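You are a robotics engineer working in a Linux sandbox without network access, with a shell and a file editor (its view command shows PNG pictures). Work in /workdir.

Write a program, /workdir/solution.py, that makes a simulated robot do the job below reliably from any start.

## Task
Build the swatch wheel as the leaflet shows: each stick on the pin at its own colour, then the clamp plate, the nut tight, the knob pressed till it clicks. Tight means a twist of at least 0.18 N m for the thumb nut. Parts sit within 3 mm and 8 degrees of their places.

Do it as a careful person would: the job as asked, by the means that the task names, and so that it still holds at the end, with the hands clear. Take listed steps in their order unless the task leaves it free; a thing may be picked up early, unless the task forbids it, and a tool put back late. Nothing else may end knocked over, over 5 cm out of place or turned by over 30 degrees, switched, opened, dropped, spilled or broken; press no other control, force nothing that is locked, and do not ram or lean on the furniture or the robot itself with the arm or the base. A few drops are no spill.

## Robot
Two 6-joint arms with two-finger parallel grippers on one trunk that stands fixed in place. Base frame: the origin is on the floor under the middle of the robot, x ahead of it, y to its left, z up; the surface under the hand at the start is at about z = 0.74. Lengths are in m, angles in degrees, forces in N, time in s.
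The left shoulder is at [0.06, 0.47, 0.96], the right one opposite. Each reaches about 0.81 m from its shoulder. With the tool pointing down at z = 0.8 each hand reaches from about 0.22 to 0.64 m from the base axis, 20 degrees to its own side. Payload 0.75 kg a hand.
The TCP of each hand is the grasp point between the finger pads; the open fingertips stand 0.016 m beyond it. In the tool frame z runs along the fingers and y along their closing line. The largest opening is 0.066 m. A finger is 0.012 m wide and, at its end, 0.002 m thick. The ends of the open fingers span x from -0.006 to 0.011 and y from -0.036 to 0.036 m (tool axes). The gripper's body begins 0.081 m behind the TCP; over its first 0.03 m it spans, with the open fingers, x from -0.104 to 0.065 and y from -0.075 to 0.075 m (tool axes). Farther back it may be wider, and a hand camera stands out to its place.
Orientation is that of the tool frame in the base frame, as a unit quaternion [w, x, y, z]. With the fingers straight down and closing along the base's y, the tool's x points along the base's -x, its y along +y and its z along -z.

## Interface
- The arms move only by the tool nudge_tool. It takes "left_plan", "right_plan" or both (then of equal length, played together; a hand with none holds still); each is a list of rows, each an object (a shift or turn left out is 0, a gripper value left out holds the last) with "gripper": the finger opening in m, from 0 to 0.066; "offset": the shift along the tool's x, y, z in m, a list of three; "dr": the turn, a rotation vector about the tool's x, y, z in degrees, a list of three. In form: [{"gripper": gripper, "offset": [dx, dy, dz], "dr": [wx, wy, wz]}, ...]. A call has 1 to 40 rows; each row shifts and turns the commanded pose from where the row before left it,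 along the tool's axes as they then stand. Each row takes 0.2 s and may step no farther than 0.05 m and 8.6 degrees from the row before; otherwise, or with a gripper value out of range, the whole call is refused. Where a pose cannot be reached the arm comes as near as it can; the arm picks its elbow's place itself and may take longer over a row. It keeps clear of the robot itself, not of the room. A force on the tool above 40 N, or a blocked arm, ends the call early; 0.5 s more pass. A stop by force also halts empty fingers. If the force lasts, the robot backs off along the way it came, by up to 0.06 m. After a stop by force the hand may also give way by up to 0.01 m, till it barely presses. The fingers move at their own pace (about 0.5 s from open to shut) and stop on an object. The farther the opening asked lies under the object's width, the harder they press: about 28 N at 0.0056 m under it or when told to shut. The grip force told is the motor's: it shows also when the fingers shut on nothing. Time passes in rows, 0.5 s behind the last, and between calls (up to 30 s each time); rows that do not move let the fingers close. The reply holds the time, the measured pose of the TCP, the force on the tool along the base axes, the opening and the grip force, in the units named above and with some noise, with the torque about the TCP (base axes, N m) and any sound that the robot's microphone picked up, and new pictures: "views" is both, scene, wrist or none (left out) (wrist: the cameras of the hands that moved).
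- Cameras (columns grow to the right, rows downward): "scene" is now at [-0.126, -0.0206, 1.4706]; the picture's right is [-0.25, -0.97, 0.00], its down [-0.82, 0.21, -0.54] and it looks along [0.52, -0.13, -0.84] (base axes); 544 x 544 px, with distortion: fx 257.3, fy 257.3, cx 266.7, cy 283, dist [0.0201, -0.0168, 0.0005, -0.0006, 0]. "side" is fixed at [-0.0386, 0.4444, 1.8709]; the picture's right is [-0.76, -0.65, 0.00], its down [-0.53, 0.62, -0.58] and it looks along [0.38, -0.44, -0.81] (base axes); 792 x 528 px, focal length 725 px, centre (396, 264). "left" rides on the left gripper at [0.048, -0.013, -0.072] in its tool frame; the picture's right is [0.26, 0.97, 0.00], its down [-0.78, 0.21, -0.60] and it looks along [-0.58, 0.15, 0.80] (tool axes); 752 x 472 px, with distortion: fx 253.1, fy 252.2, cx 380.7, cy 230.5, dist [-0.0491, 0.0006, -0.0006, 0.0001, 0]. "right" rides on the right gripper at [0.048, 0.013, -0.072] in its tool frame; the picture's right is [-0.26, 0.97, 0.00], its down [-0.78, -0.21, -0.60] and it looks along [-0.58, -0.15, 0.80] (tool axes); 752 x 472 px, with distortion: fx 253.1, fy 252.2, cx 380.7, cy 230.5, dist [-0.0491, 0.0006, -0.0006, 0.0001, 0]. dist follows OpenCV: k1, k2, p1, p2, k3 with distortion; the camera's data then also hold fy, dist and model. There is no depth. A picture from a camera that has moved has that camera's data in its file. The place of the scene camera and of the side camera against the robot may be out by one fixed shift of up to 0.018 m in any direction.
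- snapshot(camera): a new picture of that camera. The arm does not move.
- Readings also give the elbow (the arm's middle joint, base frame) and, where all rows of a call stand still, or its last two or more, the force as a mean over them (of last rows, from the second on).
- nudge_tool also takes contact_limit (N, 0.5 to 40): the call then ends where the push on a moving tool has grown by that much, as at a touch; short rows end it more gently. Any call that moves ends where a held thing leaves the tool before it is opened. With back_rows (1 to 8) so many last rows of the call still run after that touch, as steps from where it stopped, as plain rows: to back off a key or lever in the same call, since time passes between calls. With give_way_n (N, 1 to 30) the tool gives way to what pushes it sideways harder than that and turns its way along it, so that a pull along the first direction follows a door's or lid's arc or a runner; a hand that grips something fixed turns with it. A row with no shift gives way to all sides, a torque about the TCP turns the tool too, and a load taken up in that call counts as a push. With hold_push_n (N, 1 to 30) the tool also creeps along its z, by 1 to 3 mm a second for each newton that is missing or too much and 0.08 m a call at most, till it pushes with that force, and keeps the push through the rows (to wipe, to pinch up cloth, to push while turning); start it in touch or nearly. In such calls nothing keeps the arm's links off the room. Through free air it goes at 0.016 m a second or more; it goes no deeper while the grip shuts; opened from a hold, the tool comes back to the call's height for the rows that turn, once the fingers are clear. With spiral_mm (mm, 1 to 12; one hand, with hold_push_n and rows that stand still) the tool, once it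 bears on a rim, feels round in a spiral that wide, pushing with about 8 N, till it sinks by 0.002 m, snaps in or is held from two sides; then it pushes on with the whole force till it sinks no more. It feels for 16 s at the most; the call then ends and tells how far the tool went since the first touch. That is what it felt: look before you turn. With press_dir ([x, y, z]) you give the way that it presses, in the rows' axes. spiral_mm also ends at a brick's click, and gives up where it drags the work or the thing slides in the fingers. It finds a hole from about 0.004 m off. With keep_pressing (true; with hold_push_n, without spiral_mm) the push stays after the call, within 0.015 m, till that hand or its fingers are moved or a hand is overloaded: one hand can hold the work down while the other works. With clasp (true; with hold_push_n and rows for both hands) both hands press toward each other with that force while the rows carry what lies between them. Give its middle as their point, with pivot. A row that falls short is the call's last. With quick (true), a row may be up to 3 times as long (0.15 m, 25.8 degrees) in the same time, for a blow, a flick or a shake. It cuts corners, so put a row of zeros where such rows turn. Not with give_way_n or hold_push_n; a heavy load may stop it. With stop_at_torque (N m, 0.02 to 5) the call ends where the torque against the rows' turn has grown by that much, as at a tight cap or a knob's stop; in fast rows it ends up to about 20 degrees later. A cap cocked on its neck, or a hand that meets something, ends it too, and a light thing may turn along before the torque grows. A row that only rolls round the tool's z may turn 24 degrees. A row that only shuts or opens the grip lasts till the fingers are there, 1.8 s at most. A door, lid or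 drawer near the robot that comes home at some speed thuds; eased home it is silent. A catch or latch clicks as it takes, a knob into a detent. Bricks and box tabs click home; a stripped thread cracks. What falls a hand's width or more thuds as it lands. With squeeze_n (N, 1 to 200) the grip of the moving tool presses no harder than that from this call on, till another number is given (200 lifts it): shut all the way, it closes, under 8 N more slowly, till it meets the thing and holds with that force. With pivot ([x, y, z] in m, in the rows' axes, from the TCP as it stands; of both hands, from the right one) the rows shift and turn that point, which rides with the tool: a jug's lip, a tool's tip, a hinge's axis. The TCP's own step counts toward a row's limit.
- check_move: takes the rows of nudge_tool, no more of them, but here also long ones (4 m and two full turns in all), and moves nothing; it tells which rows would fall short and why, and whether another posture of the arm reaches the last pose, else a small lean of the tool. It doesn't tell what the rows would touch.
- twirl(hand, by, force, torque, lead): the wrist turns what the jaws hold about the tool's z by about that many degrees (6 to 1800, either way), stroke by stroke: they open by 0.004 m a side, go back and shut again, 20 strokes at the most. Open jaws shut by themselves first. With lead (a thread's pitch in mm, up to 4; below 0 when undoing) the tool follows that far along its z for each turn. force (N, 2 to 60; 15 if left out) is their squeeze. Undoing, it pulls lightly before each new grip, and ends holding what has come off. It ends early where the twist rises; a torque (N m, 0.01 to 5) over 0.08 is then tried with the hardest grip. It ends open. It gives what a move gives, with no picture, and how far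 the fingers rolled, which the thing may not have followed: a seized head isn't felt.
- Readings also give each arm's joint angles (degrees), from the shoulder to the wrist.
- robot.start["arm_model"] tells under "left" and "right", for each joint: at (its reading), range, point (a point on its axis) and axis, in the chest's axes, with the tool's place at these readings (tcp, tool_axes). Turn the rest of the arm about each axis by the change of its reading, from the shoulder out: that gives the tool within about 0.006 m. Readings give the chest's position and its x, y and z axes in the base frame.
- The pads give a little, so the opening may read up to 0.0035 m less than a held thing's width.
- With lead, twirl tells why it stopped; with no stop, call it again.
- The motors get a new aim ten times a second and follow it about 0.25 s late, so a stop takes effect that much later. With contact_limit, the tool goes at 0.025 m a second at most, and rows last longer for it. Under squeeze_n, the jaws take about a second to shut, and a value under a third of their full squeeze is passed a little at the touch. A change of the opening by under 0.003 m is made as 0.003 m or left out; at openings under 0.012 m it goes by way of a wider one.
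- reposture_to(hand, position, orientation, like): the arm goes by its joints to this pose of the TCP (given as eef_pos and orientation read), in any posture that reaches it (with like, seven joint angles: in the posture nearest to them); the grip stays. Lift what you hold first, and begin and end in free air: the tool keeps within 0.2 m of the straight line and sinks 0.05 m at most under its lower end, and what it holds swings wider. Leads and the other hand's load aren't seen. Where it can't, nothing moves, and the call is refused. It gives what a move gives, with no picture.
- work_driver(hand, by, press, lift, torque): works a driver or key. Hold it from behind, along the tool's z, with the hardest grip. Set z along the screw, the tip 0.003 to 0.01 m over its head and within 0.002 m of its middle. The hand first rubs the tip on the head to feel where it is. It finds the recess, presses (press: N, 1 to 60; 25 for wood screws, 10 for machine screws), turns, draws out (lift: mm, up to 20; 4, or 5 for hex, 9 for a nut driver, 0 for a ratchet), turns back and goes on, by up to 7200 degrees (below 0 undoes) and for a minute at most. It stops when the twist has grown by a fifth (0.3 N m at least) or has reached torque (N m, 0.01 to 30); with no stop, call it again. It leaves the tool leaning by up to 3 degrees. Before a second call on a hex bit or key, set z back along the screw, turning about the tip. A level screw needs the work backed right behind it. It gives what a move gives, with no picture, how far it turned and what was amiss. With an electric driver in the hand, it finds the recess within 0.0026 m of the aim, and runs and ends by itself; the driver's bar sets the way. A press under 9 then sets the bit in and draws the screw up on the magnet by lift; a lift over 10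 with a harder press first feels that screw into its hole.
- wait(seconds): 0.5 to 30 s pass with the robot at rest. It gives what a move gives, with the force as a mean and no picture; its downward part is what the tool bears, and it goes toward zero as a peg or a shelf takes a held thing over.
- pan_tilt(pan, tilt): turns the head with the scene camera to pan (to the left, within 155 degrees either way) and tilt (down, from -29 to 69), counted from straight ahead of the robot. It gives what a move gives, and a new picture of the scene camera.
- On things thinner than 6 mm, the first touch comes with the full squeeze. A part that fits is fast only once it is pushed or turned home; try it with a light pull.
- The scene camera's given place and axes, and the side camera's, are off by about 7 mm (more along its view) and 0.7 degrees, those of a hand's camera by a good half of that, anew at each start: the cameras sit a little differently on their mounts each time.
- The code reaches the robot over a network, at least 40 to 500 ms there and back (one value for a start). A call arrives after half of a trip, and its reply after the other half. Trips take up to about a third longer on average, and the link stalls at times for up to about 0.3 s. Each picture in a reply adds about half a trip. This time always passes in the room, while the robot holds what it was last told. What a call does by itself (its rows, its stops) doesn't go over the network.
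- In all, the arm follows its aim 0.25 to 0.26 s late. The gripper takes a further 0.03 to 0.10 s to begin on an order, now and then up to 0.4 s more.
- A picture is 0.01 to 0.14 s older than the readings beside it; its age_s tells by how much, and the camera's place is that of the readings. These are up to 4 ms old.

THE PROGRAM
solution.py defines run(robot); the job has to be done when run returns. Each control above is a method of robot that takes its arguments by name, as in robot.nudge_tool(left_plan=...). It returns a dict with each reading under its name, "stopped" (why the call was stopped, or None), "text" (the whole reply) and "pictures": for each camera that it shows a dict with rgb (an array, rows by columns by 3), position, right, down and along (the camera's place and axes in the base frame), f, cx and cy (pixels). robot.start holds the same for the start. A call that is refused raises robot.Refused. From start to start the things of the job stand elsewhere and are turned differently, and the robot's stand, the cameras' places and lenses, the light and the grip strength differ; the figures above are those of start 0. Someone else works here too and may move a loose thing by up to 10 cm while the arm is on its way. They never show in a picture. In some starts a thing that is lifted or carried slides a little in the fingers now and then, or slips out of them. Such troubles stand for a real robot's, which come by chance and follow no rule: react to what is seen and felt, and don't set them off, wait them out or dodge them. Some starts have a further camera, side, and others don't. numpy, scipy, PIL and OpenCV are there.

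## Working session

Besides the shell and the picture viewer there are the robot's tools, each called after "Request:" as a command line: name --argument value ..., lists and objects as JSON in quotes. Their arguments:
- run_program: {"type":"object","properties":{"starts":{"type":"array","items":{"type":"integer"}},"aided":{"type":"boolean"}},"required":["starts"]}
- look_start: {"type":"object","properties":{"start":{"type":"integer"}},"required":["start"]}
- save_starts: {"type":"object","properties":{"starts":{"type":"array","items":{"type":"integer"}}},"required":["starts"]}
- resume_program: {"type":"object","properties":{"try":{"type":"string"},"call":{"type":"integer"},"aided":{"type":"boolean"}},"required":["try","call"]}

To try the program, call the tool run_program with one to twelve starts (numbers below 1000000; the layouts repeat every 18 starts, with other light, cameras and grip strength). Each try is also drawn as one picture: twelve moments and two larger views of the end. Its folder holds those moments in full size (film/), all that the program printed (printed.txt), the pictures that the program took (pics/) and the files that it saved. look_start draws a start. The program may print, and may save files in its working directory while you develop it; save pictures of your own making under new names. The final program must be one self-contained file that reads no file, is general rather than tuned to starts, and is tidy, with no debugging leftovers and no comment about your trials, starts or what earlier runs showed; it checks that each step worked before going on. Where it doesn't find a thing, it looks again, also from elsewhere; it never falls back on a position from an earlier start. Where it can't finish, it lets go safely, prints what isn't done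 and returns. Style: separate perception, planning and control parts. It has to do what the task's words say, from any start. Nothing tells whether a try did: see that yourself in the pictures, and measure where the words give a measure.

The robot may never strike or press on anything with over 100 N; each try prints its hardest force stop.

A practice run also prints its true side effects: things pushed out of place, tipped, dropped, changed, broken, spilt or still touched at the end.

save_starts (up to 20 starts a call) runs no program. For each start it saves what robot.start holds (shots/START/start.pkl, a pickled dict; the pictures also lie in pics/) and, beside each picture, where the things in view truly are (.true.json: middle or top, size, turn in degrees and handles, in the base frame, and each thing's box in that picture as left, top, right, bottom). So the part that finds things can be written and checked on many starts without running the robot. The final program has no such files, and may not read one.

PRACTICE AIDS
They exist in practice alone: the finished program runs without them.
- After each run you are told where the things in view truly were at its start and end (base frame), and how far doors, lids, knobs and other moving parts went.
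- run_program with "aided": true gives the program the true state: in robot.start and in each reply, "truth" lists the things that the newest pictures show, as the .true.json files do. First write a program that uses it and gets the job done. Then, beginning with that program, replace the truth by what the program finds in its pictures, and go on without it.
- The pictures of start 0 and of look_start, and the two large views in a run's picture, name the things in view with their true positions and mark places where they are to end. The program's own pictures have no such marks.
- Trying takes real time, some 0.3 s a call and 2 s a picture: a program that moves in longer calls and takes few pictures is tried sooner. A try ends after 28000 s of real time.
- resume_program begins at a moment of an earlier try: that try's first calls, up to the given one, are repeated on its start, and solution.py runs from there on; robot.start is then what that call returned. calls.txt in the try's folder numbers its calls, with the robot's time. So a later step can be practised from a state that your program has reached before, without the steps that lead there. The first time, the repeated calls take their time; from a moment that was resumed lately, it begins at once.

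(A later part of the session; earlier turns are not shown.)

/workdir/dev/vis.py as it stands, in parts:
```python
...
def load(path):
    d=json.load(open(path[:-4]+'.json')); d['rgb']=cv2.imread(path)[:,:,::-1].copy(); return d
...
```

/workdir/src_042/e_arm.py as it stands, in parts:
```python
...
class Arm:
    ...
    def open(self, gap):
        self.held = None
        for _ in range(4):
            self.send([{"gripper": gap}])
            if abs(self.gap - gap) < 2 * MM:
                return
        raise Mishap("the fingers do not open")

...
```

View /workdir/v/final_043_last.png

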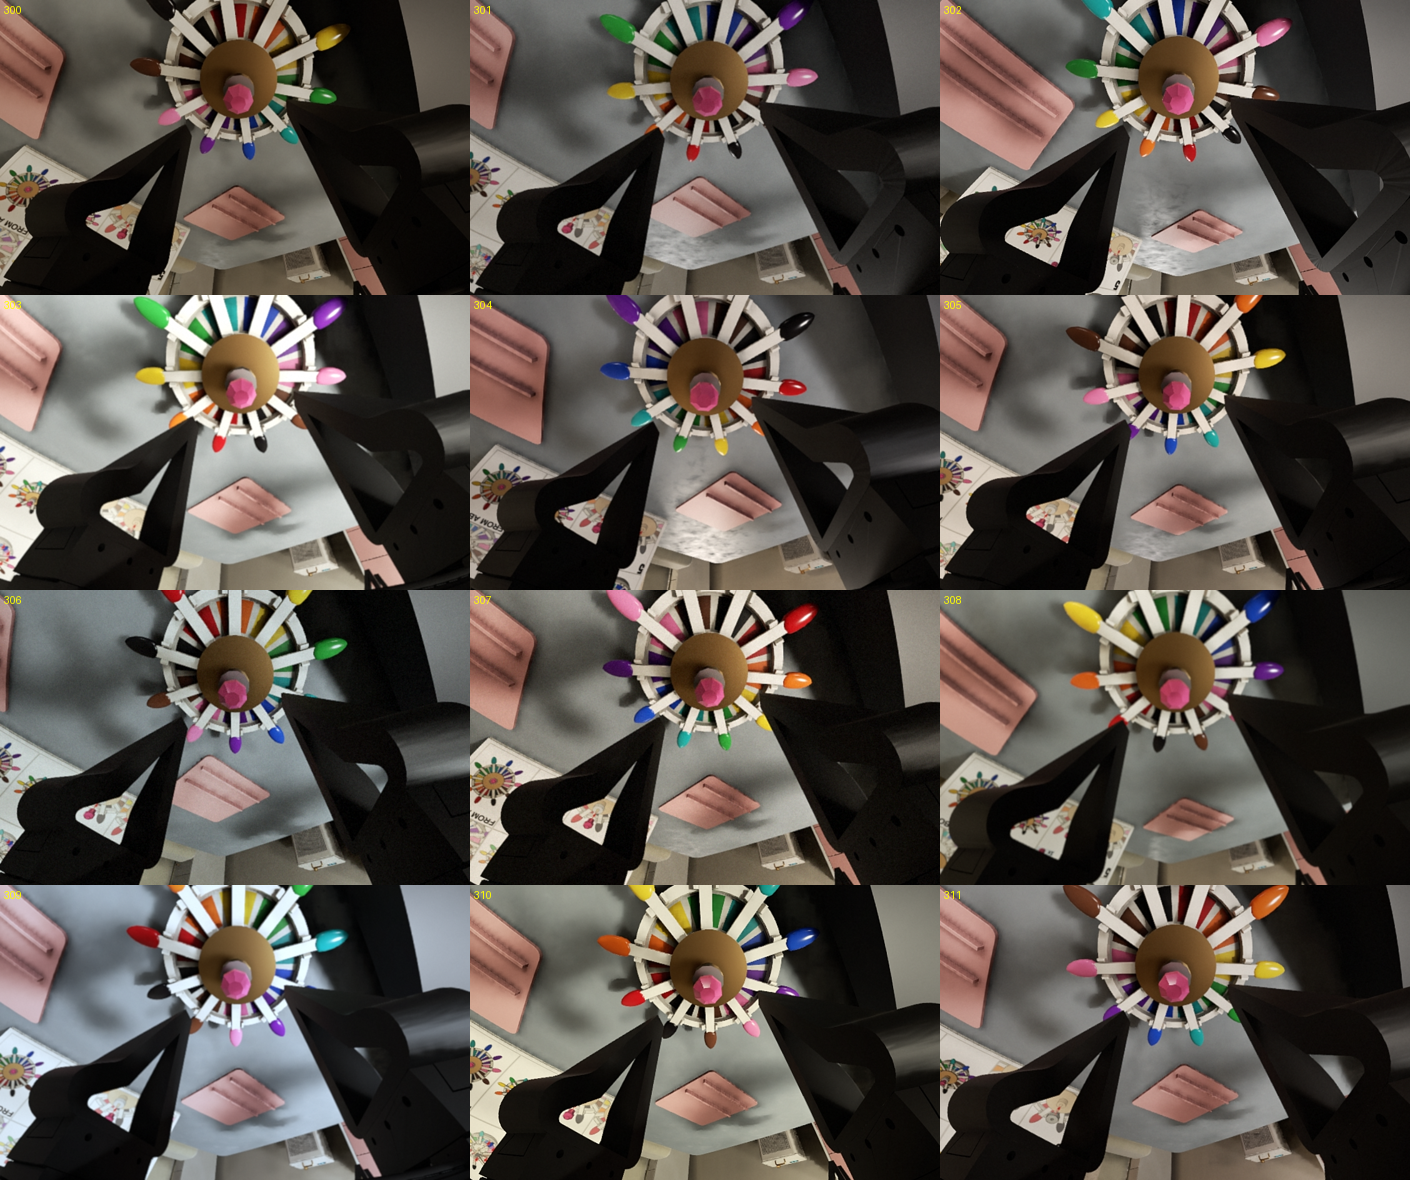

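Request:
run_program --starts '[312,313,314,315,316,317,318,319,320,321,322,323]' --aided false

```text
start 312: the program ran to its end; ended at 873 s after 590 calls; force stops 0; side effects: none; picture: runs/044_start312/film.png
truly, at the start (base frame, m): swatch wheel base middle [0.572, -0.036, 0.784], turned 63.0 degrees; swatch stick middle [0.495, -0.31, 0.759], turned 180.0 degrees; swatch stick middle [0.49, 0.24, 0.759], turned -160.0 degrees; swatch stick middle [0.495, -0.24, 0.759], turned 180.0 degrees; swatch stick middle [0.514, 0.174, 0.759], turned -160.0 degrees; swatch stick middle [0.495, -0.38, 0.759], turned 180.0 degrees; swatch stick middle [0.478, 0.273, 0.759], turned -160.0 degrees; swatch stick middle [0.495, -0.275, 0.759], turned 180.0 degrees; swatch stick middle [0.526, 0.141, 0.759], turned -160.0 degrees; swatch stick middle [0.495, -0.345, 0.759], turned 180.0 degrees; swatch stick middle [0.502, 0.207, 0.759], turned -160.0 degrees; clamp plate middle [0.6, 0.243, 0.756], turned -70.0 degrees; thumb nut middle [0.6, -0.27, 0.752], turned -90.0 degrees; gem knob middle [0.525, -0.45, 0.752], turned -110.0 degrees; right swatch board middle [0.545, -0.31, 0.748], turned -90.0 degrees; left swatch board middle [0.548, 0.224, 0.748], turned -70.0 degrees
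truly, at the end (base frame, m): swatch wheel base middle [0.298, -0.002, 0.784], turned 49.0 degrees; swatch stick middle [0.245, 0.043, 0.786], turned 139.0 degrees; swatch stick middle [0.282, 0.065, 0.786], turned 102.0 degrees; swatch stick middle [0.325, 0.061, 0.786], turned 66.0 degrees; swatch stick middle [0.357, 0.033, 0.786], turned 31.0 degrees; swatch stick middle [0.366, -0.009, 0.786], turned -6.0 degrees; swatch stick middle [0.349, -0.048, 0.786], turned -41.0 degrees; swatch stick middle [0.312, -0.07, 0.786], turned -77.0 degrees; swatch stick middle [0.27, -0.066, 0.786], turned -113.0 degrees; swatch stick middle [0.238, -0.038, 0.786], turned -149.0 degrees; swatch stick middle [0.228, 0.004, 0.786], turned 175.0 degrees; clamp plate middle [0.297, -0.002, 0.797], turned -115.0 degrees; thumb nut middle [0.298, -0.002, 0.812], turned -82.0 degrees; gem knob middle [0.298, -0.002, 0.833], turned -52.0 degrees; right swatch board middle [0.545, -0.31, 0.748], turned -90.0 degrees; left swatch board middle [0.548, 0.224, 0.748], turned -70.0 degrees
Trying again: a place is out of reach
The swatch wheel is built.

start 313: the program ran to its end; ended at 829 s after 570 calls; force stops 0; side effects: none; picture: runs/044_start313/film.png
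truly, at the start (base frame, m): swatch wheel base middle [0.57, -0.005, 0.784], turned 98.0 degrees; swatch stick middle [0.492, -0.319, 0.759], turned 179.0 degrees; swatch stick middle [0.508, 0.241, 0.759], turned -176.0 degrees; swatch stick middle [0.493, -0.249, 0.759], turned 179.0 degrees; swatch stick middle [0.513, 0.171, 0.759], turned -176.0 degrees; swatch stick middle [0.491, -0.389, 0.759], turned 179.0 degrees; swatch stick middle [0.505, 0.276, 0.759], turned -176.0 degrees; swatch stick middle [0.493, -0.284, 0.759], turned 179.0 degrees; swatch stick middle [0.516, 0.137, 0.759], turned -176.0 degrees; swatch stick middle [0.492, -0.354, 0.759], turned 179.0 degrees; swatch stick middle [0.51, 0.206, 0.759], turned -176.0 degrees; clamp plate middle [0.615, 0.214, 0.756], turned -86.0 degrees; thumb nut middle [0.621, -0.269, 0.752], turned 138.0 degrees; gem knob middle [0.587, -0.477, 0.752], turned 93.0 degrees; left swatch board middle [0.56, 0.21, 0.748], turned -86.0 degrees; right swatch board middle [0.542, -0.32, 0.748], turned -91.0 degrees
truly, at the end (base frame, m): swatch wheel base middle [0.303, 0.001, 0.784], turned 81.0 degrees; swatch stick middle [0.235, 0.012, 0.786], turned 171.0 degrees; swatch stick middle [0.254, 0.05, 0.786], turned 136.0 degrees; swatch stick middle [0.292, 0.07, 0.786], turned 99.0 degrees; swatch stick middle [0.334, 0.063, 0.786], turned 63.0 degrees; swatch stick middle [0.365, 0.032, 0.786], turned 27.0 degrees; swatch stick middle [0.371, -0.01, 0.786], turned -9.0 degrees; swatch stick middle [0.352, -0.048, 0.786], turned -45.0 degrees; swatch stick middle [0.314, -0.067, 0.786], turned -81.0 degrees; swatch stick middle [0.272, -0.06, 0.786], turned -118.0 degrees; swatch stick middle [0.241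, -0.03, 0.786], turned -152.0 degrees; clamp plate middle [0.303, 0.002, 0.797], turned -140.0 degrees; thumb nut middle [0.303, 0.001, 0.812], turned 130.0 degrees; gem knob middle [0.303, 0.001, 0.833], turned 156.0 degrees; right swatch board middle [0.542, -0.32, 0.748], turned -91.0 degrees; left swatch board middle [0.56, 0.21, 0.748], turned -86.0 degrees
The swatch wheel is built.

start 314: the program ran to its end; ended at 903 s after 674 calls; force stops 0; side effects: none; picture: runs/044_start314/film.png
truly, at the start (base frame, m): swatch wheel base middle [0.572, -0.006, 0.784], turned -98.0 degrees; swatch stick middle [0.517, -0.258, 0.759], turned -175.0 degrees; swatch stick middle [0.496, 0.295, 0.759], turned 180.0 degrees; swatch stick middle [0.51, -0.188, 0.759], turned -175.0 degrees; swatch stick middle [0.496, 0.225, 0.759], turned 180.0 degrees; swatch stick middle [0.523, -0.327, 0.759], turned -175.0 degrees; swatch stick middle [0.496, 0.33, 0.759], turned 180.0 degrees; swatch stick middle [0.514, -0.223, 0.759], turned -175.0 degrees; swatch stick middle [0.496, 0.19, 0.759], turned 180.0 degrees; swatch stick middle [0.52, -0.292, 0.759], turned -175.0 degrees; swatch stick middle [0.496, 0.26, 0.759], turned 180.0 degrees; clamp plate middle [0.61, 0.219, 0.756], turned -176.0 degrees; thumb nut middle [0.589, -0.19, 0.752], turned -163.0 degrees; gem knob middle [0.6, -0.323, 0.758], turned -94.0 degrees; left swatch board middle [0.545, 0.26, 0.748], turned -90.0 degrees; right swatch board middle [0.566, -0.253, 0.748], turned -85.0 degrees
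truly, at the end (base frame, m): swatch wheel base middle [0.3, -0.008, 0.784], turned -115.0 degrees; swatch stick middle [0.363, -0.037, 0.786], turned -25.0 degrees; swatch stick middle [0.334, -0.069, 0.786], turned -61.0 degrees; swatch stick middle [0.292, -0.077, 0.786], turned -97.0 degrees; swatch stick middle [0.253, -0.059, 0.786], turned -132.0 degrees; swatch stick middle [0.232, -0.022, 0.786], turned -169.0 degrees; swatch stick middle [0.237, 0.02, 0.786], turned 155.0 degrees; swatch stick middle [0.267, 0.052, 0.786], turned 118.0 degrees; swatch stick middle [0.308, 0.061, 0.786], turned 83.0 degrees; swatch stick middle [0.347, 0.043, 0.786], turned 47.0 degrees; swatch stick middle [0.368, 0.005, 0.786], turned 12.0 degrees; clamp plate middle [0.3, -0.008, 0.797], turned 131.0 degrees; thumb nut middle [0.3, -0.008, 0.812], turned -173.0 degrees; gem knob middle [0.3, -0.008, 0.833], turned -34.0 degrees; left swatch board middle [0.545, 0.26, 0.748], turned -90.0 degrees; right swatch board middle [0.566, -0.253, 0.748], turned -85.0 degrees
Trying again: stopped in row 4 (left hand): the held thing left the tool; the commanded pose is now the measured one
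The swatch wheel is built.

start 315: the program ran to its end; ended at 1022 s after 641 calls; force stops 0; side effects: none; picture: runs/044_start315/film.png
truly, at the start (base frame, m): swatch wheel base middle [0.584, -0.099, 0.784], turned 89.0 degrees; swatch stick middle [0.495, -0.36, 0.759], turned 180.0 degrees; swatch stick middle [0.507, 0.216, 0.759], turned 173.0 degrees; swatch stick middle [0.495, -0.29, 0.759], turned 180.0 degrees; swatch stick middle [0.498, 0.147, 0.759], turned 173.0 degrees; swatch stick middle [0.495, -0.43, 0.759], turned 180.0 degrees; swatch stick middle [0.511, 0.251, 0.759], turned 173.0 degrees; swatch stick middle [0.495, -0.325, 0.759], turned 180.0 degrees; swatch stick middle [0.494, 0.112, 0.759], turned 173.0 degrees; swatch stick middle [0.495, -0.395, 0.759], turned 180.0 degrees; swatch stick middle [0.502, 0.182, 0.759], turned 173.0 degrees; clamp plate middle [0.629, 0.152, 0.756], turned 44.0 degrees; thumb nut middle [0.611, -0.276, 0.752], turned 31.0 degrees; gem knob middle [0.553, -0.487, 0.752], turned -131.0 degrees; left swatch board middle [0.552, 0.176, 0.748], turned -97.0 degrees; right swatch board middle [0.545, -0.36, 0.748], turned -90.0 degrees
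truly, at the end (base frame, m): swatch wheel base middle [0.312, -0.005, 0.784], turned 74.0 degrees; swatch stick middle [0.245, 0.013, 0.786], turned 164.0 degrees; swatch stick middle [0.268, 0.049, 0.786], turned 129.0 degrees; swatch stick middle [0.309, 0.064, 0.786], turned 93.0 degrees; swatch stick middle [0.35, 0.053, 0.786], turned 57.0 degrees; swatch stick middle [0.378, 0.02, 0.786], turned 21.0 degrees; swatch stick middle [0.379, -0.024, 0.786], turned -15.0 degrees; swatch stick middle [0.356, -0.059, 0.786], turned -51.0 degrees; swatch stick middle [0.315, -0.075, 0.786], turned -87.0 degrees; swatch stick middle [0.274, -0.063, 0.786], turned -123.0 degrees; swatch stick middle [0.247, -0.03, 0.786], turned -159.0 degrees; clamp plate middle [0.312, -0.005, 0.797], turned -4.0 degrees; thumb nut middle [0.312, -0.005, 0.812], turned 33.0 degrees; gem knob middle [0.312, -0.005, 0.833], turned -67.0 degrees; right swatch board middle [0.545, -0.36, 0.748], turned -90.0 degrees; left swatch board middle [0.552, 0.176, 0.748], turned -97.0 degrees
The swatch wheel is built.

start 316: the program ran to its end; ended at 1195 s after 668 calls; force stops 0; side effects: none; picture: runs/044_start316/film.png
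truly, at the start (base frame, m): swatch wheel base middle [0.573, 0.079, 0.784], turned -142.0 degrees; swatch stick middle [0.495, -0.21, 0.759], turned -180.0 degrees; swatch stick middle [0.516, 0.36, 0.759], turned 175.0 degrees; swatch stick middle [0.495, -0.14, 0.759], turned -180.0 degrees; swatch stick middle [0.509, 0.291, 0.759], turned 175.0 degrees; swatch stick middle [0.495, -0.28, 0.759], turned -180.0 degrees; swatch stick middle [0.519, 0.395, 0.759], turned 175.0 degrees; swatch stick middle [0.495, -0.175, 0.759], turned -180.0 degrees; swatch stick middle [0.506, 0.256, 0.759], turned 175.0 degrees; swatch stick middle [0.495, -0.245, 0.759], turned -180.0 degrees; swatch stick middle [0.512, 0.326, 0.759], turned 175.0 degrees; clamp plate middle [0.617, 0.316, 0.756], turned -95.0 degrees; thumb nut middle [0.576, -0.181, 0.752], turned 100.0 degrees; gem knob middle [0.567, -0.355, 0.752], turned 96.0 degrees; right swatch board middle [0.545, -0.21, 0.748], turned -90.0 degrees; left swatch board middle [0.562, 0.321, 0.748], turned -95.0 degrees
truly, at the end (base frame, m): swatch wheel base middle [0.307, 0.015, 0.784], turned -115.0 degrees; swatch stick middle [0.369, -0.014, 0.786], turned -26.0 degrees; swatch stick middle [0.34, -0.045, 0.786], turned -61.0 degrees; swatch stick middle [0.298, -0.054, 0.786], turned -98.0 degrees; swatch stick middle [0.259, -0.036, 0.786], turned -132.0 degrees; swatch stick middle [0.238, 0.001, 0.786], turned -169.0 degrees; swatch stick middle [0.244, 0.044, 0.786], turned 155.0 degrees; swatch stick middle [0.273, 0.076, 0.786], turned 118.0 degrees; swatch stick middle [0.315, 0.084, 0.786], turned 83.0 degrees; swatch stick middle [0.354, 0.066, 0.786], turned 47.0 degrees; swatch stick middle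 [0.375, 0.029, 0.786], turned 12.0 degrees; clamp plate middle [0.306, 0.015, 0.797], turned -144.0 degrees; thumb nut middle [0.307, 0.015, 0.812], turned 94.0 degrees; gem knob middle [0.307, 0.015, 0.833], turned 145.0 degrees; left swatch board middle [0.562, 0.321, 0.748], turned -95.0 degrees; right swatch board middle [0.545, -0.21, 0.748], turned -90.0 degrees
The swatch wheel is built.

start 317: the program ran to its end; ended at 1083 s after 597 calls; force stops 0; side effects: none; picture: runs/044_start317/film.png
truly, at the start (base frame, m): swatch wheel base middle [0.554, -0.09, 0.784], turned -100.0 degrees; swatch stick middle [0.495, -0.36, 0.759], turned -180.0 degrees; swatch stick middle [0.514, 0.198, 0.759], turned 170.0 degrees; swatch stick middle [0.495, -0.29, 0.759], turned -180.0 degrees; swatch stick middle [0.502, 0.13, 0.759], turned 170.0 degrees; swatch stick middle [0.495, -0.43, 0.759], turned -180.0 degrees; swatch stick middle [0.52, 0.233, 0.759], turned 170.0 degrees; swatch stick middle [0.495, -0.325, 0.759], turned -180.0 degrees; swatch stick middle [0.496, 0.095, 0.759], turned 170.0 degrees; swatch stick middle [0.495, -0.395, 0.759], turned -180.0 degrees; swatch stick middle [0.508, 0.164, 0.759], turned 170.0 degrees; clamp plate middle [0.611, 0.146, 0.756], turned -100.0 degrees; thumb nut middle [0.601, -0.299, 0.752], turned -127.0 degrees; gem knob middle [0.611, -0.5, 0.752], turned -144.0 degrees; right swatch board middle [0.545, -0.36, 0.748], turned -90.0 degrees; left swatch board middle [0.557, 0.155, 0.748], turned -100.0 degrees
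truly, at the end (base frame, m): swatch wheel base middle [0.31, -0.027, 0.784], turned -97.0 degrees; swatch stick middle [0.379, -0.034, 0.786], turned -7.0 degrees; swatch stick middle [0.361, -0.073, 0.786], turned -42.0 degrees; swatch stick middle [0.324, -0.094, 0.786], turned -79.0 degrees; swatch stick middle [0.281, -0.089, 0.786], turned -115.0 degrees; swatch stick middle [0.25, -0.06, 0.786], turned -151.0 degrees; swatch stick middle [0.241, -0.019, 0.786], turned 173.0 degrees; swatch stick middle [0.259, 0.021, 0.786], turned 138.0 degrees; swatch stick middle [0.297, 0.042, 0.786], turned 101.0 degrees; swatch stick middle [0.339, 0.036, 0.786], turned 65.0 degrees; swatch stick middle [0.371, 0.008, 0.786], turned 30.0 degrees; clamp plate middle [0.31, -0.026, 0.797], turned -139.0 degrees; thumb nut middle [0.31, -0.027, 0.812], turned -128.0 degrees; gem knob middle [0.31, -0.027, 0.833], turned -83.0 degrees; right swatch board middle [0.545, -0.361, 0.748], turned -90.0 degrees; left swatch board middle [0.557, 0.155, 0.748], turned -100.0 degrees
The swatch wheel is built.

start 318: the program ran to its end; ended at 1272 s after 733 calls; force stops 0; side effects: none; picture: runs/044_start318/film.png
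truly, at the start (base frame, m): swatch wheel base middle [0.57, -0.039, 0.784], turned 162.0 degrees; swatch stick middle [0.506, -0.27, 0.759], turned -179.0 degrees; swatch stick middle [0.495, 0.293, 0.759], turned -177.0 degrees; swatch stick middle [0.504, -0.2, 0.759], turned -179.0 degrees; swatch stick middle [0.499, 0.223, 0.759], turned -177.0 degrees; swatch stick middle [0.507, -0.34, 0.759], turned -179.0 degrees; swatch stick middle [0.493, 0.328, 0.759], turned -177.0 degrees; swatch stick middle [0.505, -0.235, 0.759], turned -179.0 degrees; swatch stick middle [0.501, 0.188, 0.759], turned -177.0 degrees; swatch stick middle [0.506, -0.305, 0.759], turned -179.0 degrees; swatch stick middle [0.497, 0.258, 0.759], turned -177.0 degrees; clamp plate middle [0.613, 0.29, 0.756], turned 98.0 degrees; thumb nut middle [0.614, -0.207, 0.752], turned 21.0 degrees; gem knob middle [0.578, -0.276, 0.758], turned 7.0 degrees; left swatch board middle [0.546, 0.261, 0.748], turned -87.0 degrees; right swatch board middle [0.555, -0.269, 0.748], turned -89.0 degrees
truly, at the end (base frame, m): swatch wheel base middle [0.312, -0.012, 0.784], turned 128.0 degrees; swatch stick middle [0.257, -0.054, 0.786], turned -143.0 degrees; swatch stick middle [0.242, -0.014, 0.786], turned -178.0 degrees; swatch stick middle [0.254, 0.027, 0.786], turned 146.0 degrees; swatch stick middle [0.288, 0.053, 0.786], turned 110.0 degrees; swatch stick middle [0.331, 0.056, 0.786], turned 74.0 degrees; swatch stick middle [0.366, 0.031, 0.786], turned 39.0 degrees; swatch stick middle [0.381, -0.009, 0.786], turned 2.0 degrees; swatch stick middle [0.369, -0.05, 0.786], turned -34.0 degrees; swatch stick middle [0.334, -0.077, 0.786], turned -70.0 degrees; swatch stick middle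 [0.292, -0.078, 0.786], turned -106.0 degrees; clamp plate middle [0.311, -0.012, 0.797], turned 46.0 degrees; thumb nut middle [0.312, -0.012, 0.812], turned 17.0 degrees; gem knob middle [0.312, -0.012, 0.833], turned 51.0 degrees; right swatch board middle [0.555, -0.269, 0.748], turned -89.0 degrees; left swatch board middle [0.546, 0.261, 0.748], turned -87.0 degrees
Trying again: stopped in row 4 (left hand): the held thing left the tool; the commanded pose is now the measured one
The swatch wheel is built.

start 319: the program ran to its end; ended at 855 s after 619 calls; force stops 0; side effects: none; picture: runs/044_start319/film.png
truly, at the start (base frame, m): swatch wheel base middle [0.577, -0.063, 0.784], turned -27.0 degrees; swatch stick middle [0.495, -0.31, 0.759], turned -180.0 degrees; swatch stick middle [0.496, 0.245, 0.759], turned -180.0 degrees; swatch stick middle [0.495, -0.24, 0.759], turned -180.0 degrees; swatch stick middle [0.496, 0.175, 0.759], turned -180.0 degrees; swatch stick middle [0.495, -0.38, 0.759], turned -180.0 degrees; swatch stick middle [0.496, 0.28, 0.759], turned -180.0 degrees; swatch stick middle [0.495, -0.275, 0.759], turned -180.0 degrees; swatch stick middle [0.496, 0.14, 0.759], turned -180.0 degrees; swatch stick middle [0.495, -0.345, 0.759], turned -180.0 degrees; swatch stick middle [0.496, 0.21, 0.759], turned -180.0 degrees; clamp plate middle [0.616, 0.164, 0.756], turned -31.0 degrees; thumb nut middle [0.588, -0.294, 0.752], turned -175.0 degrees; gem knob middle [0.57, -0.38, 0.758], turned 77.0 degrees; left swatch board middle [0.545, 0.21, 0.748], turned -90.0 degrees; right swatch board middle [0.545, -0.31, 0.748], turned -90.0 degrees
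truly, at the end (base frame, m): swatch wheel base middle [0.308, -0.008, 0.784], turned -61.0 degrees; swatch stick middle [0.368, 0.026, 0.786], turned 29.0 degrees; swatch stick middle [0.376, -0.016, 0.786], turned -7.0 degrees; swatch stick middle [0.358, -0.055, 0.786], turned -44.0 degrees; swatch stick middle [0.32, -0.075, 0.786], turned -79.0 degrees; swatch stick middle [0.278, -0.07, 0.786], turned -116.0 degrees; swatch stick middle [0.246, -0.04, 0.786], turned -152.0 degrees; swatch stick middle [0.238, 0.002, 0.786], turned 173.0 degrees; swatch stick middle [0.257, 0.04, 0.786], turned 137.0 degrees; swatch stick middle [0.294, 0.06, 0.786], turned 100.0 degrees; swatch stick middle [0.337, 0.055, 0.786], turned 65.0 degrees; clamp plate middle [0.307, -0.008, 0.797], turned -70.0 degrees; thumb nut middle [0.308, -0.008, 0.812], turned -179.0 degrees; gem knob middle [0.308, -0.008, 0.833], turned 126.0 degrees; right swatch board middle [0.545, -0.31, 0.748], turned -90.0 degrees; left swatch board middle [0.545, 0.21, 0.748], turned -90.0 degrees
Trying again: the pink stick is not on its pin
The swatch wheel is built.

start 320: the program ran to its end; ended at 1017 s after 618 calls; force stops 0; side effects: none; picture: runs/044_start320/film.png
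truly, at the start (base frame, m): swatch wheel base middle [0.582, 0.059, 0.784], turned -25.0 degrees; swatch stick middle [0.495, -0.16, 0.759], turned -180.0 degrees; swatch stick middle [0.509, 0.403, 0.759], turned -173.0 degrees; swatch stick middle [0.495, -0.09, 0.759], turned -180.0 degrees; swatch stick middle [0.518, 0.333, 0.759], turned -173.0 degrees; swatch stick middle [0.495, -0.23, 0.759], turned -180.0 degrees; swatch stick middle [0.505, 0.438, 0.759], turned -173.0 degrees; swatch stick middle [0.495, -0.125, 0.759], turned -180.0 degrees; swatch stick middle [0.522, 0.299, 0.759], turned -173.0 degrees; swatch stick middle [0.495, -0.195, 0.759], turned -180.0 degrees; swatch stick middle [0.513, 0.368, 0.759], turned -173.0 degrees; clamp plate middle [0.627, 0.385, 0.756], turned -27.0 degrees; thumb nut middle [0.573, -0.105, 0.752], turned -14.0 degrees; gem knob middle [0.627, -0.295, 0.752], turned 3.0 degrees; right swatch board middle [0.545, -0.16, 0.748], turned -90.0 degrees; left swatch board middle [0.562, 0.374, 0.748], turned -83.0 degrees
truly, at the end (base frame, m): swatch wheel base middle [0.305, 0.001, 0.784], turned -29.0 degrees; swatch stick middle [0.339, 0.062, 0.786], turned 61.0 degrees; swatch stick middle [0.368, 0.03, 0.786], turned 26.0 degrees; swatch stick middle [0.373, -0.012, 0.786], turned -11.0 degrees; swatch stick middle [0.353, -0.049, 0.786], turned -46.0 degrees; swatch stick middle [0.314, -0.068, 0.786], turned -83.0 degrees; swatch stick middle [0.272, -0.06, 0.786], turned -119.0 degrees; swatch stick middle [0.242, -0.028, 0.786], turned -155.0 degrees; swatch stick middle [0.237, 0.014, 0.786], turned 169.0 degrees; swatch stick middle [0.258, 0.051, 0.786], turned 133.0 degrees; swatch stick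 middle [0.296, 0.07, 0.786], turned 98.0 degrees; clamp plate middle [0.305, 0.001, 0.797], turned -83.0 degrees; thumb nut middle [0.305, 0.001, 0.812], turned -20.0 degrees; gem knob middle [0.305, 0.001, 0.833], turned 47.0 degrees; left swatch board middle [0.562, 0.374, 0.748], turned -83.0 degrees; right swatch board middle [0.545, -0.16, 0.748], turned -90.0 degrees
The swatch wheel is built.

start 321: the program ran to its end; ended at 809 s after 622 calls; force stops 0; side effects: none; picture: runs/044_start321/film.png
truly, at the start (base frame, m): swatch wheel base middle [0.581, -0.009, 0.784], turned -24.0 degrees; swatch stick middle [0.499, -0.272, 0.759], turned 178.0 degrees; swatch stick middle [0.496, 0.295, 0.759], turned 180.0 degrees; swatch stick middle [0.501, -0.202, 0.759], turned 178.0 degrees; swatch stick middle [0.496, 0.225, 0.759], turned 180.0 degrees; swatch stick middle [0.497, -0.342, 0.759], turned 178.0 degrees; swatch stick middle [0.496, 0.33, 0.759], turned 180.0 degrees; swatch stick middle [0.5, -0.237, 0.759], turned 178.0 degrees; swatch stick middle [0.496, 0.19, 0.759], turned 180.0 degrees; swatch stick middle [0.498, -0.307, 0.759], turned 178.0 degrees; swatch stick middle [0.496, 0.26, 0.759], turned 180.0 degrees; clamp plate middle [0.621, 0.22, 0.756], turned 117.0 degrees; thumb nut middle [0.597, -0.24, 0.752], turned -110.0 degrees; gem knob middle [0.578, -0.444, 0.752], turned 170.0 degrees; right swatch board middle [0.548, -0.274, 0.748], turned -92.0 degrees
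truly, at the end (base frame, m): swatch wheel base middle [0.313, 0.0, 0.784], turned -44.0 degrees; swatch stick middle [0.362, 0.051, 0.786], turned 45.0 degrees; swatch stick middle [0.381, 0.013, 0.786], turned 10.0 degrees; swatch stick middle [0.375, -0.03, 0.786], turned -26.0 degrees; swatch stick middle [0.346, -0.061, 0.786], turned -61.0 degrees; swatch stick middle [0.303, -0.068, 0.786], turned -99.0 degrees; swatch stick middle [0.265, -0.049, 0.786], turned -134.0 degrees; swatch stick middle [0.245, -0.011, 0.786], turned -170.0 degrees; swatch stick middle [0.251, 0.03, 0.786], turned 154.0 degrees; swatch stick middle [0.281, 0.062, 0.786], turned 118.0 degrees; swatch stick middle [0.323, 0.069, 0.786], turned 82.0 degrees; clamp plate middle [0.313, 0.0, 0.797], turned 73.0 degrees; thumb nut middle [0.313, 0.0, 0.812], turned -114.0 degrees; gem knob middle [0.313, 0.0, 0.833], turned -133.0 degrees; right swatch board middle [0.548, -0.274, 0.748], turned -92.0 degrees; left swatch board middle [0.545, 0.26, 0.748], turned -90.0 degrees
Trying again: a place is out of reach
The swatch wheel is built.

start 322: the program ran to its end; ended at 847 s after 616 calls; force stops 0; side effects: none; picture: runs/044_start322/film.png
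truly, at the start (base frame, m): swatch wheel base middle [0.565, 0.011, 0.784], turned 22.0 degrees; swatch stick middle [0.502, -0.264, 0.759], turned -173.0 degrees; swatch stick middle [0.496, 0.295, 0.759], turned 180.0 degrees; swatch stick middle [0.493, -0.194, 0.759], turned -173.0 degrees; swatch stick middle [0.496, 0.225, 0.759], turned 180.0 degrees; swatch stick middle [0.51, -0.333, 0.759], turned -173.0 degrees; swatch stick middle [0.496, 0.33, 0.759], turned 180.0 degrees; swatch stick middle [0.498, -0.229, 0.759], turned -173.0 degrees; swatch stick middle [0.496, 0.19, 0.759], turned 180.0 degrees; swatch stick middle [0.506, -0.298, 0.759], turned -173.0 degrees; swatch stick middle [0.496, 0.26, 0.759], turned 180.0 degrees; clamp plate middle [0.628, 0.283, 0.756], turned 107.0 degrees; thumb nut middle [0.601, -0.211, 0.752], turned -83.0 degrees; gem knob middle [0.614, -0.332, 0.758], turned -166.0 degrees; left swatch board middle [0.545, 0.26, 0.748], turned -90.0 degrees; right swatch board middle [0.551, -0.258, 0.748], turned -83.0 degrees
truly, at the end (base frame, m): swatch wheel base middle [0.337, -0.003, 0.784], turned -3.0 degrees; swatch stick middle [0.34, 0.066, 0.786], turned 87.0 degrees; swatch stick middle [0.38, 0.051, 0.786], turned 51.0 degrees; swatch stick middle [0.405, 0.015, 0.786], turned 14.0 degrees; swatch stick middle [0.402, -0.027, 0.786], turned -21.0 degrees; swatch stick middle [0.375, -0.061, 0.786], turned -57.0 degrees; swatch stick middle [0.334, -0.072, 0.786], turned -92.0 degrees; swatch stick middle [0.294, -0.056, 0.786], turned -130.0 degrees; swatch stick middle [0.27, -0.02, 0.786], turned -165.0 degrees; swatch stick middle [0.272, 0.023, 0.786], turned 158.0 degrees; swatch stick middle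 [0.299, 0.056, 0.786], turned 124.0 degrees; clamp plate middle [0.337, -0.002, 0.797], turned 22.0 degrees; thumb nut middle [0.337, -0.003, 0.812], turned -138.0 degrees; gem knob middle [0.337, -0.003, 0.833], turned -115.0 degrees; left swatch board middle [0.545, 0.26, 0.748], turned -90.0 degrees; right swatch board middle [0.551, -0.258, 0.748], turned -83.0 degrees
The swatch wheel is built.

start 323: the program ran to its end; ended at 924 s after 604 calls; force stops 0; side effects: none; picture: runs/044_start323/film.png
truly, at the start (base frame, m): swatch wheel base middle [0.576, 0.032, 0.784], turned 153.0 degrees; swatch stick middle [0.495, -0.261, 0.759], turned -178.0 degrees; swatch stick middle [0.491, 0.322, 0.759], turned -172.0 degrees; swatch stick middle [0.493, -0.191, 0.759], turned -178.0 degrees; swatch stick middle [0.501, 0.253, 0.759], turned -172.0 degrees; swatch stick middle [0.498, -0.331, 0.759], turned -178.0 degrees; swatch stick middle [0.486, 0.357, 0.759], turned -172.0 degrees; swatch stick middle [0.494, -0.226, 0.759], turned -178.0 degrees; swatch stick middle [0.505, 0.218, 0.759], turned -172.0 degrees; swatch stick middle [0.497, -0.296, 0.759], turned -178.0 degrees; swatch stick middle [0.496, 0.287, 0.759], turned -172.0 degrees; clamp plate middle [0.616, 0.31, 0.756], turned 82.0 degrees; thumb nut middle [0.619, -0.232, 0.752], turned -10.0 degrees; gem knob middle [0.539, -0.438, 0.752], turned 14.0 degrees; right swatch board middle [0.545, -0.259, 0.748], turned -88.0 degrees
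truly, at the end (base frame, m): swatch wheel base middle [0.315, 0.004, 0.784], turned 134.0 degrees; swatch stick middle [0.266, -0.045, 0.786], turned -135.0 degrees; swatch stick middle [0.247, -0.006, 0.786], turned -172.0 degrees; swatch stick middle [0.254, 0.036, 0.786], turned 152.0 degrees; swatch stick middle [0.284, 0.066, 0.786], turned 117.0 degrees; swatch stick middle [0.327, 0.073, 0.786], turned 80.0 degrees; swatch stick middle [0.364, 0.053, 0.786], turned 44.0 degrees; swatch stick middle [0.383, 0.014, 0.786], turned 8.0 degrees; swatch stick middle [0.376, -0.028, 0.786], turned -27.0 degrees; swatch stick middle [0.346, -0.058, 0.786], turned -64.0 degrees; swatch stick middle [0.303, -0.064, 0.786], turned -100.0 degrees; clamp plate middle [0.315, 0.004, 0.797], turned 25.0 degrees; thumb nut middle [0.315, 0.004, 0.812], turned -12.0 degrees; gem knob middle [0.315, 0.004, 0.833], turned 72.0 degrees; left swatch board middle [0.545, 0.294, 0.748], turned -82.0 degrees; right swatch board middle [0.545, -0.258, 0.748], turned -88.0 degrees
The swatch wheel is built.
```

```bash
cd /workdir; ls runs/044_start312/pics | head -8; ls runs/044_start312/pics | wc -l; cat runs/044_start312/pics/$(ls runs/044_start312/pics | grep json | sed -n 8p) | head -c 600; echo; python3 - <<'EOF'
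import glob,json,os
import numpy as np
for s in (312,321,314,318):
    out=[]
    for p in sorted(glob.glob(f"runs/044_start{s}/pics/*.json")):
        d=json.load(open(p)); n=os.path.basename(p)[:-5]
        pos=d.get("position") or d.get("camera",{}).get("position")
        if pos is None: continue
        out.append(f"{n.split('_')[0]}{n.split('_')[1][0]}{'W' if abs(pos[1])<0.13 and pos[0]<0.44 else 'b'}")
    print(s,len(out)," ".join(out))
EOF
```

```text
000_left.json
000_left.png
000_right.json
000_right.png
000_scene.json
000_scene.png
000_side.json
000_side.png
218
{"position": [0.4379, -0.2494, 0.9655], "right": [-0.2335, 0.9723, -0.0038], "down": [0.7778, 0.1891, 0.5993], "along": [0.5834, 0.137, -0.8005], "f": 253.1, "cx": 380.7, "cy": 230.5, "fy": 252.2, "dist": [-0.0491, 0.0006, -0.0006, 0.0001, 0], "model": "radial", "age_s": 0.045}
312 109 000lW 000rb 000sW 000sb 003rb 008lb 012lb 016rb 017rb 020rb 024lb 029rb 034rb 046rW 051lW 054rW 058lW 064rb 071rb 075rW 078rW 087rW 095rW 102lb 109lb 112lW 115lW 127lW 136lW 142rb 150rb 154rW 156rW 171rW 177rW 183lb 191lb 194lW 196lW 206lW 215lW 220rb 225rb 232rb 235rW 237rW 249rW 257rW 263lb 269lb 273lW 275lW 290lW 296lW 302rb 308rb 311rW 313rW 322rW 329rW 335lb 342lb 345lW 347lW 360lW 367lW 373rb 379rb 382rW 384rW 397rW 405rW 411lb 417lb 420lW 422lW 433lW 440lW 441lW 444lW 446lW 449rb 451rb 454lb 458lb 464lb 467lW 469lW 477lW 490lW 495rb 497rb 503rb 506rW 509rW 515rW 524rW 530rW 533rW 583rW 586rb 592rb 595rW 597rW 604rW 614rW 626rW 632rW 634rW
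321 118 000lW 000rb 000sW 000sb 003rb 008lb 012lb 015rb 016rb 019rb 023lb 027rb 029rb 033lb 035lb 040rb 048rb 058rW 065lb 075lW 079lW 083rW 086lW 091rb 098rb 102rW 104rW 115rW 123rW 129lb 136lb 139lW 142lW 149lW 157lW 165lW 176lW 185lW 190rb 193rb 199rb 203rW 205rW 213rW 222rW 228lb 234lb 238lW 240lW 249lW 258lW 263rb 266rb 272rb 275rW 278rW 286rW 294rW 300lb 306lb 310lW 312lW 323lW 335lW 340lW 346rb 352rb 355rW 357rW 367rW 375rW 380lb 387lb 390lW 392lW 402lW 410lW 415rb 417rb 423rb 427rW 429rW 437rW 449rW 457rW 462lb 468lb 472lW 474lW 483lW 491lW 492lW 495lW 497lW 501rb 503rb 506lb 509lb 515lb 518lW 520lW 529lW 542lW 547rb 553rb 557rW 559rW 568rW 575rW 579rW 630rW 633rb 639rb 642rW 644rW 652rW 658rW 660rW
314 123 000lW 000rb 000sW 000sb 003rb 008lb 012lb 015rb 016rb 019rb 023lb 027rb 029rb 033lb 035lb 040rb 051rW 057lW 069lW 072lW 076rW 080lW 085rb 092rb 096rW 098rW 111rW 120rW 126lb 128lb 135lb 139lW 141lW 152lW 161lW 167rb 174rb 177rW 180rW 187rW 200rW 207rW 213lb 219lb 222lW 225lW 238lW 246lW 252rb 259rb 263rW 265rW 272rW 282rW 296rW 304rW 310lb 316lb 319lW 321lW 331lW 338lW 344rb 351rb 354rW 356rW 367rW 377rW 386rW 391lb 397lb 401lW 403lW 413lW 423lW 431lW 436rb 443rb 446rW 448rW 461rW 470rW 475lb 481lb 484lW 487lW 496lW 504lW 505lW 508lW 510lW 512lW 516rb 518rb 521lb 524lb 530lb 533lb 536lb 543lb 546lW 548lW 557lW 569lW 575rb 579rb 585rb 588rW 590rW 596rW 606rW 612rW 623rW 637rW 643rW 647rW 696rW 699rb 706rb 709rW 711rW 721rW 728rW
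318 121 000lW 000rb 000sW 000sb 003rb 008lb 012lb 016rb 017rb 020rb 024lb 028rb 031rb 035lb 037lb 042rb 054rW 059lW 063rW 067lW 073rb 080rb 084rW 086rW 098rW 108rW 114lb 121lb 124lW 127lW 139lW 148lW 154rb 161rb 164rW 167rW 177rW 185rW 191lb 198lb 201lW 203lW 216lW 227lW 232lW 238rb 244rb 247rW 250rW 265rW 281rW 289rW 295lb 301lb 305lW 307lW 315lW 324lW 329rb 336rb 340rW 342rW 352rW 360rW 366rW 379rW 391rW 404rW 418rW 432rW 448rW 459rW 474rW 482rW 487lb 494lb 497lW 499lW 512lW 519lW 524rb 532rb 535rW 537rW 545rW 559rW 565rW 570lb 578lb 582lW 584lW 592lW 600lW 601lW 604lW 606lW 609lb 616lb 619lb 621lb 629lb 632lW 634lW 647lW 659lW 664rb 670rb 673rW 675rW 685rW 691rW 694rW 740rW 743rb 749rb 752rW 754rW 764rW 774rW 781rW 783rW
```

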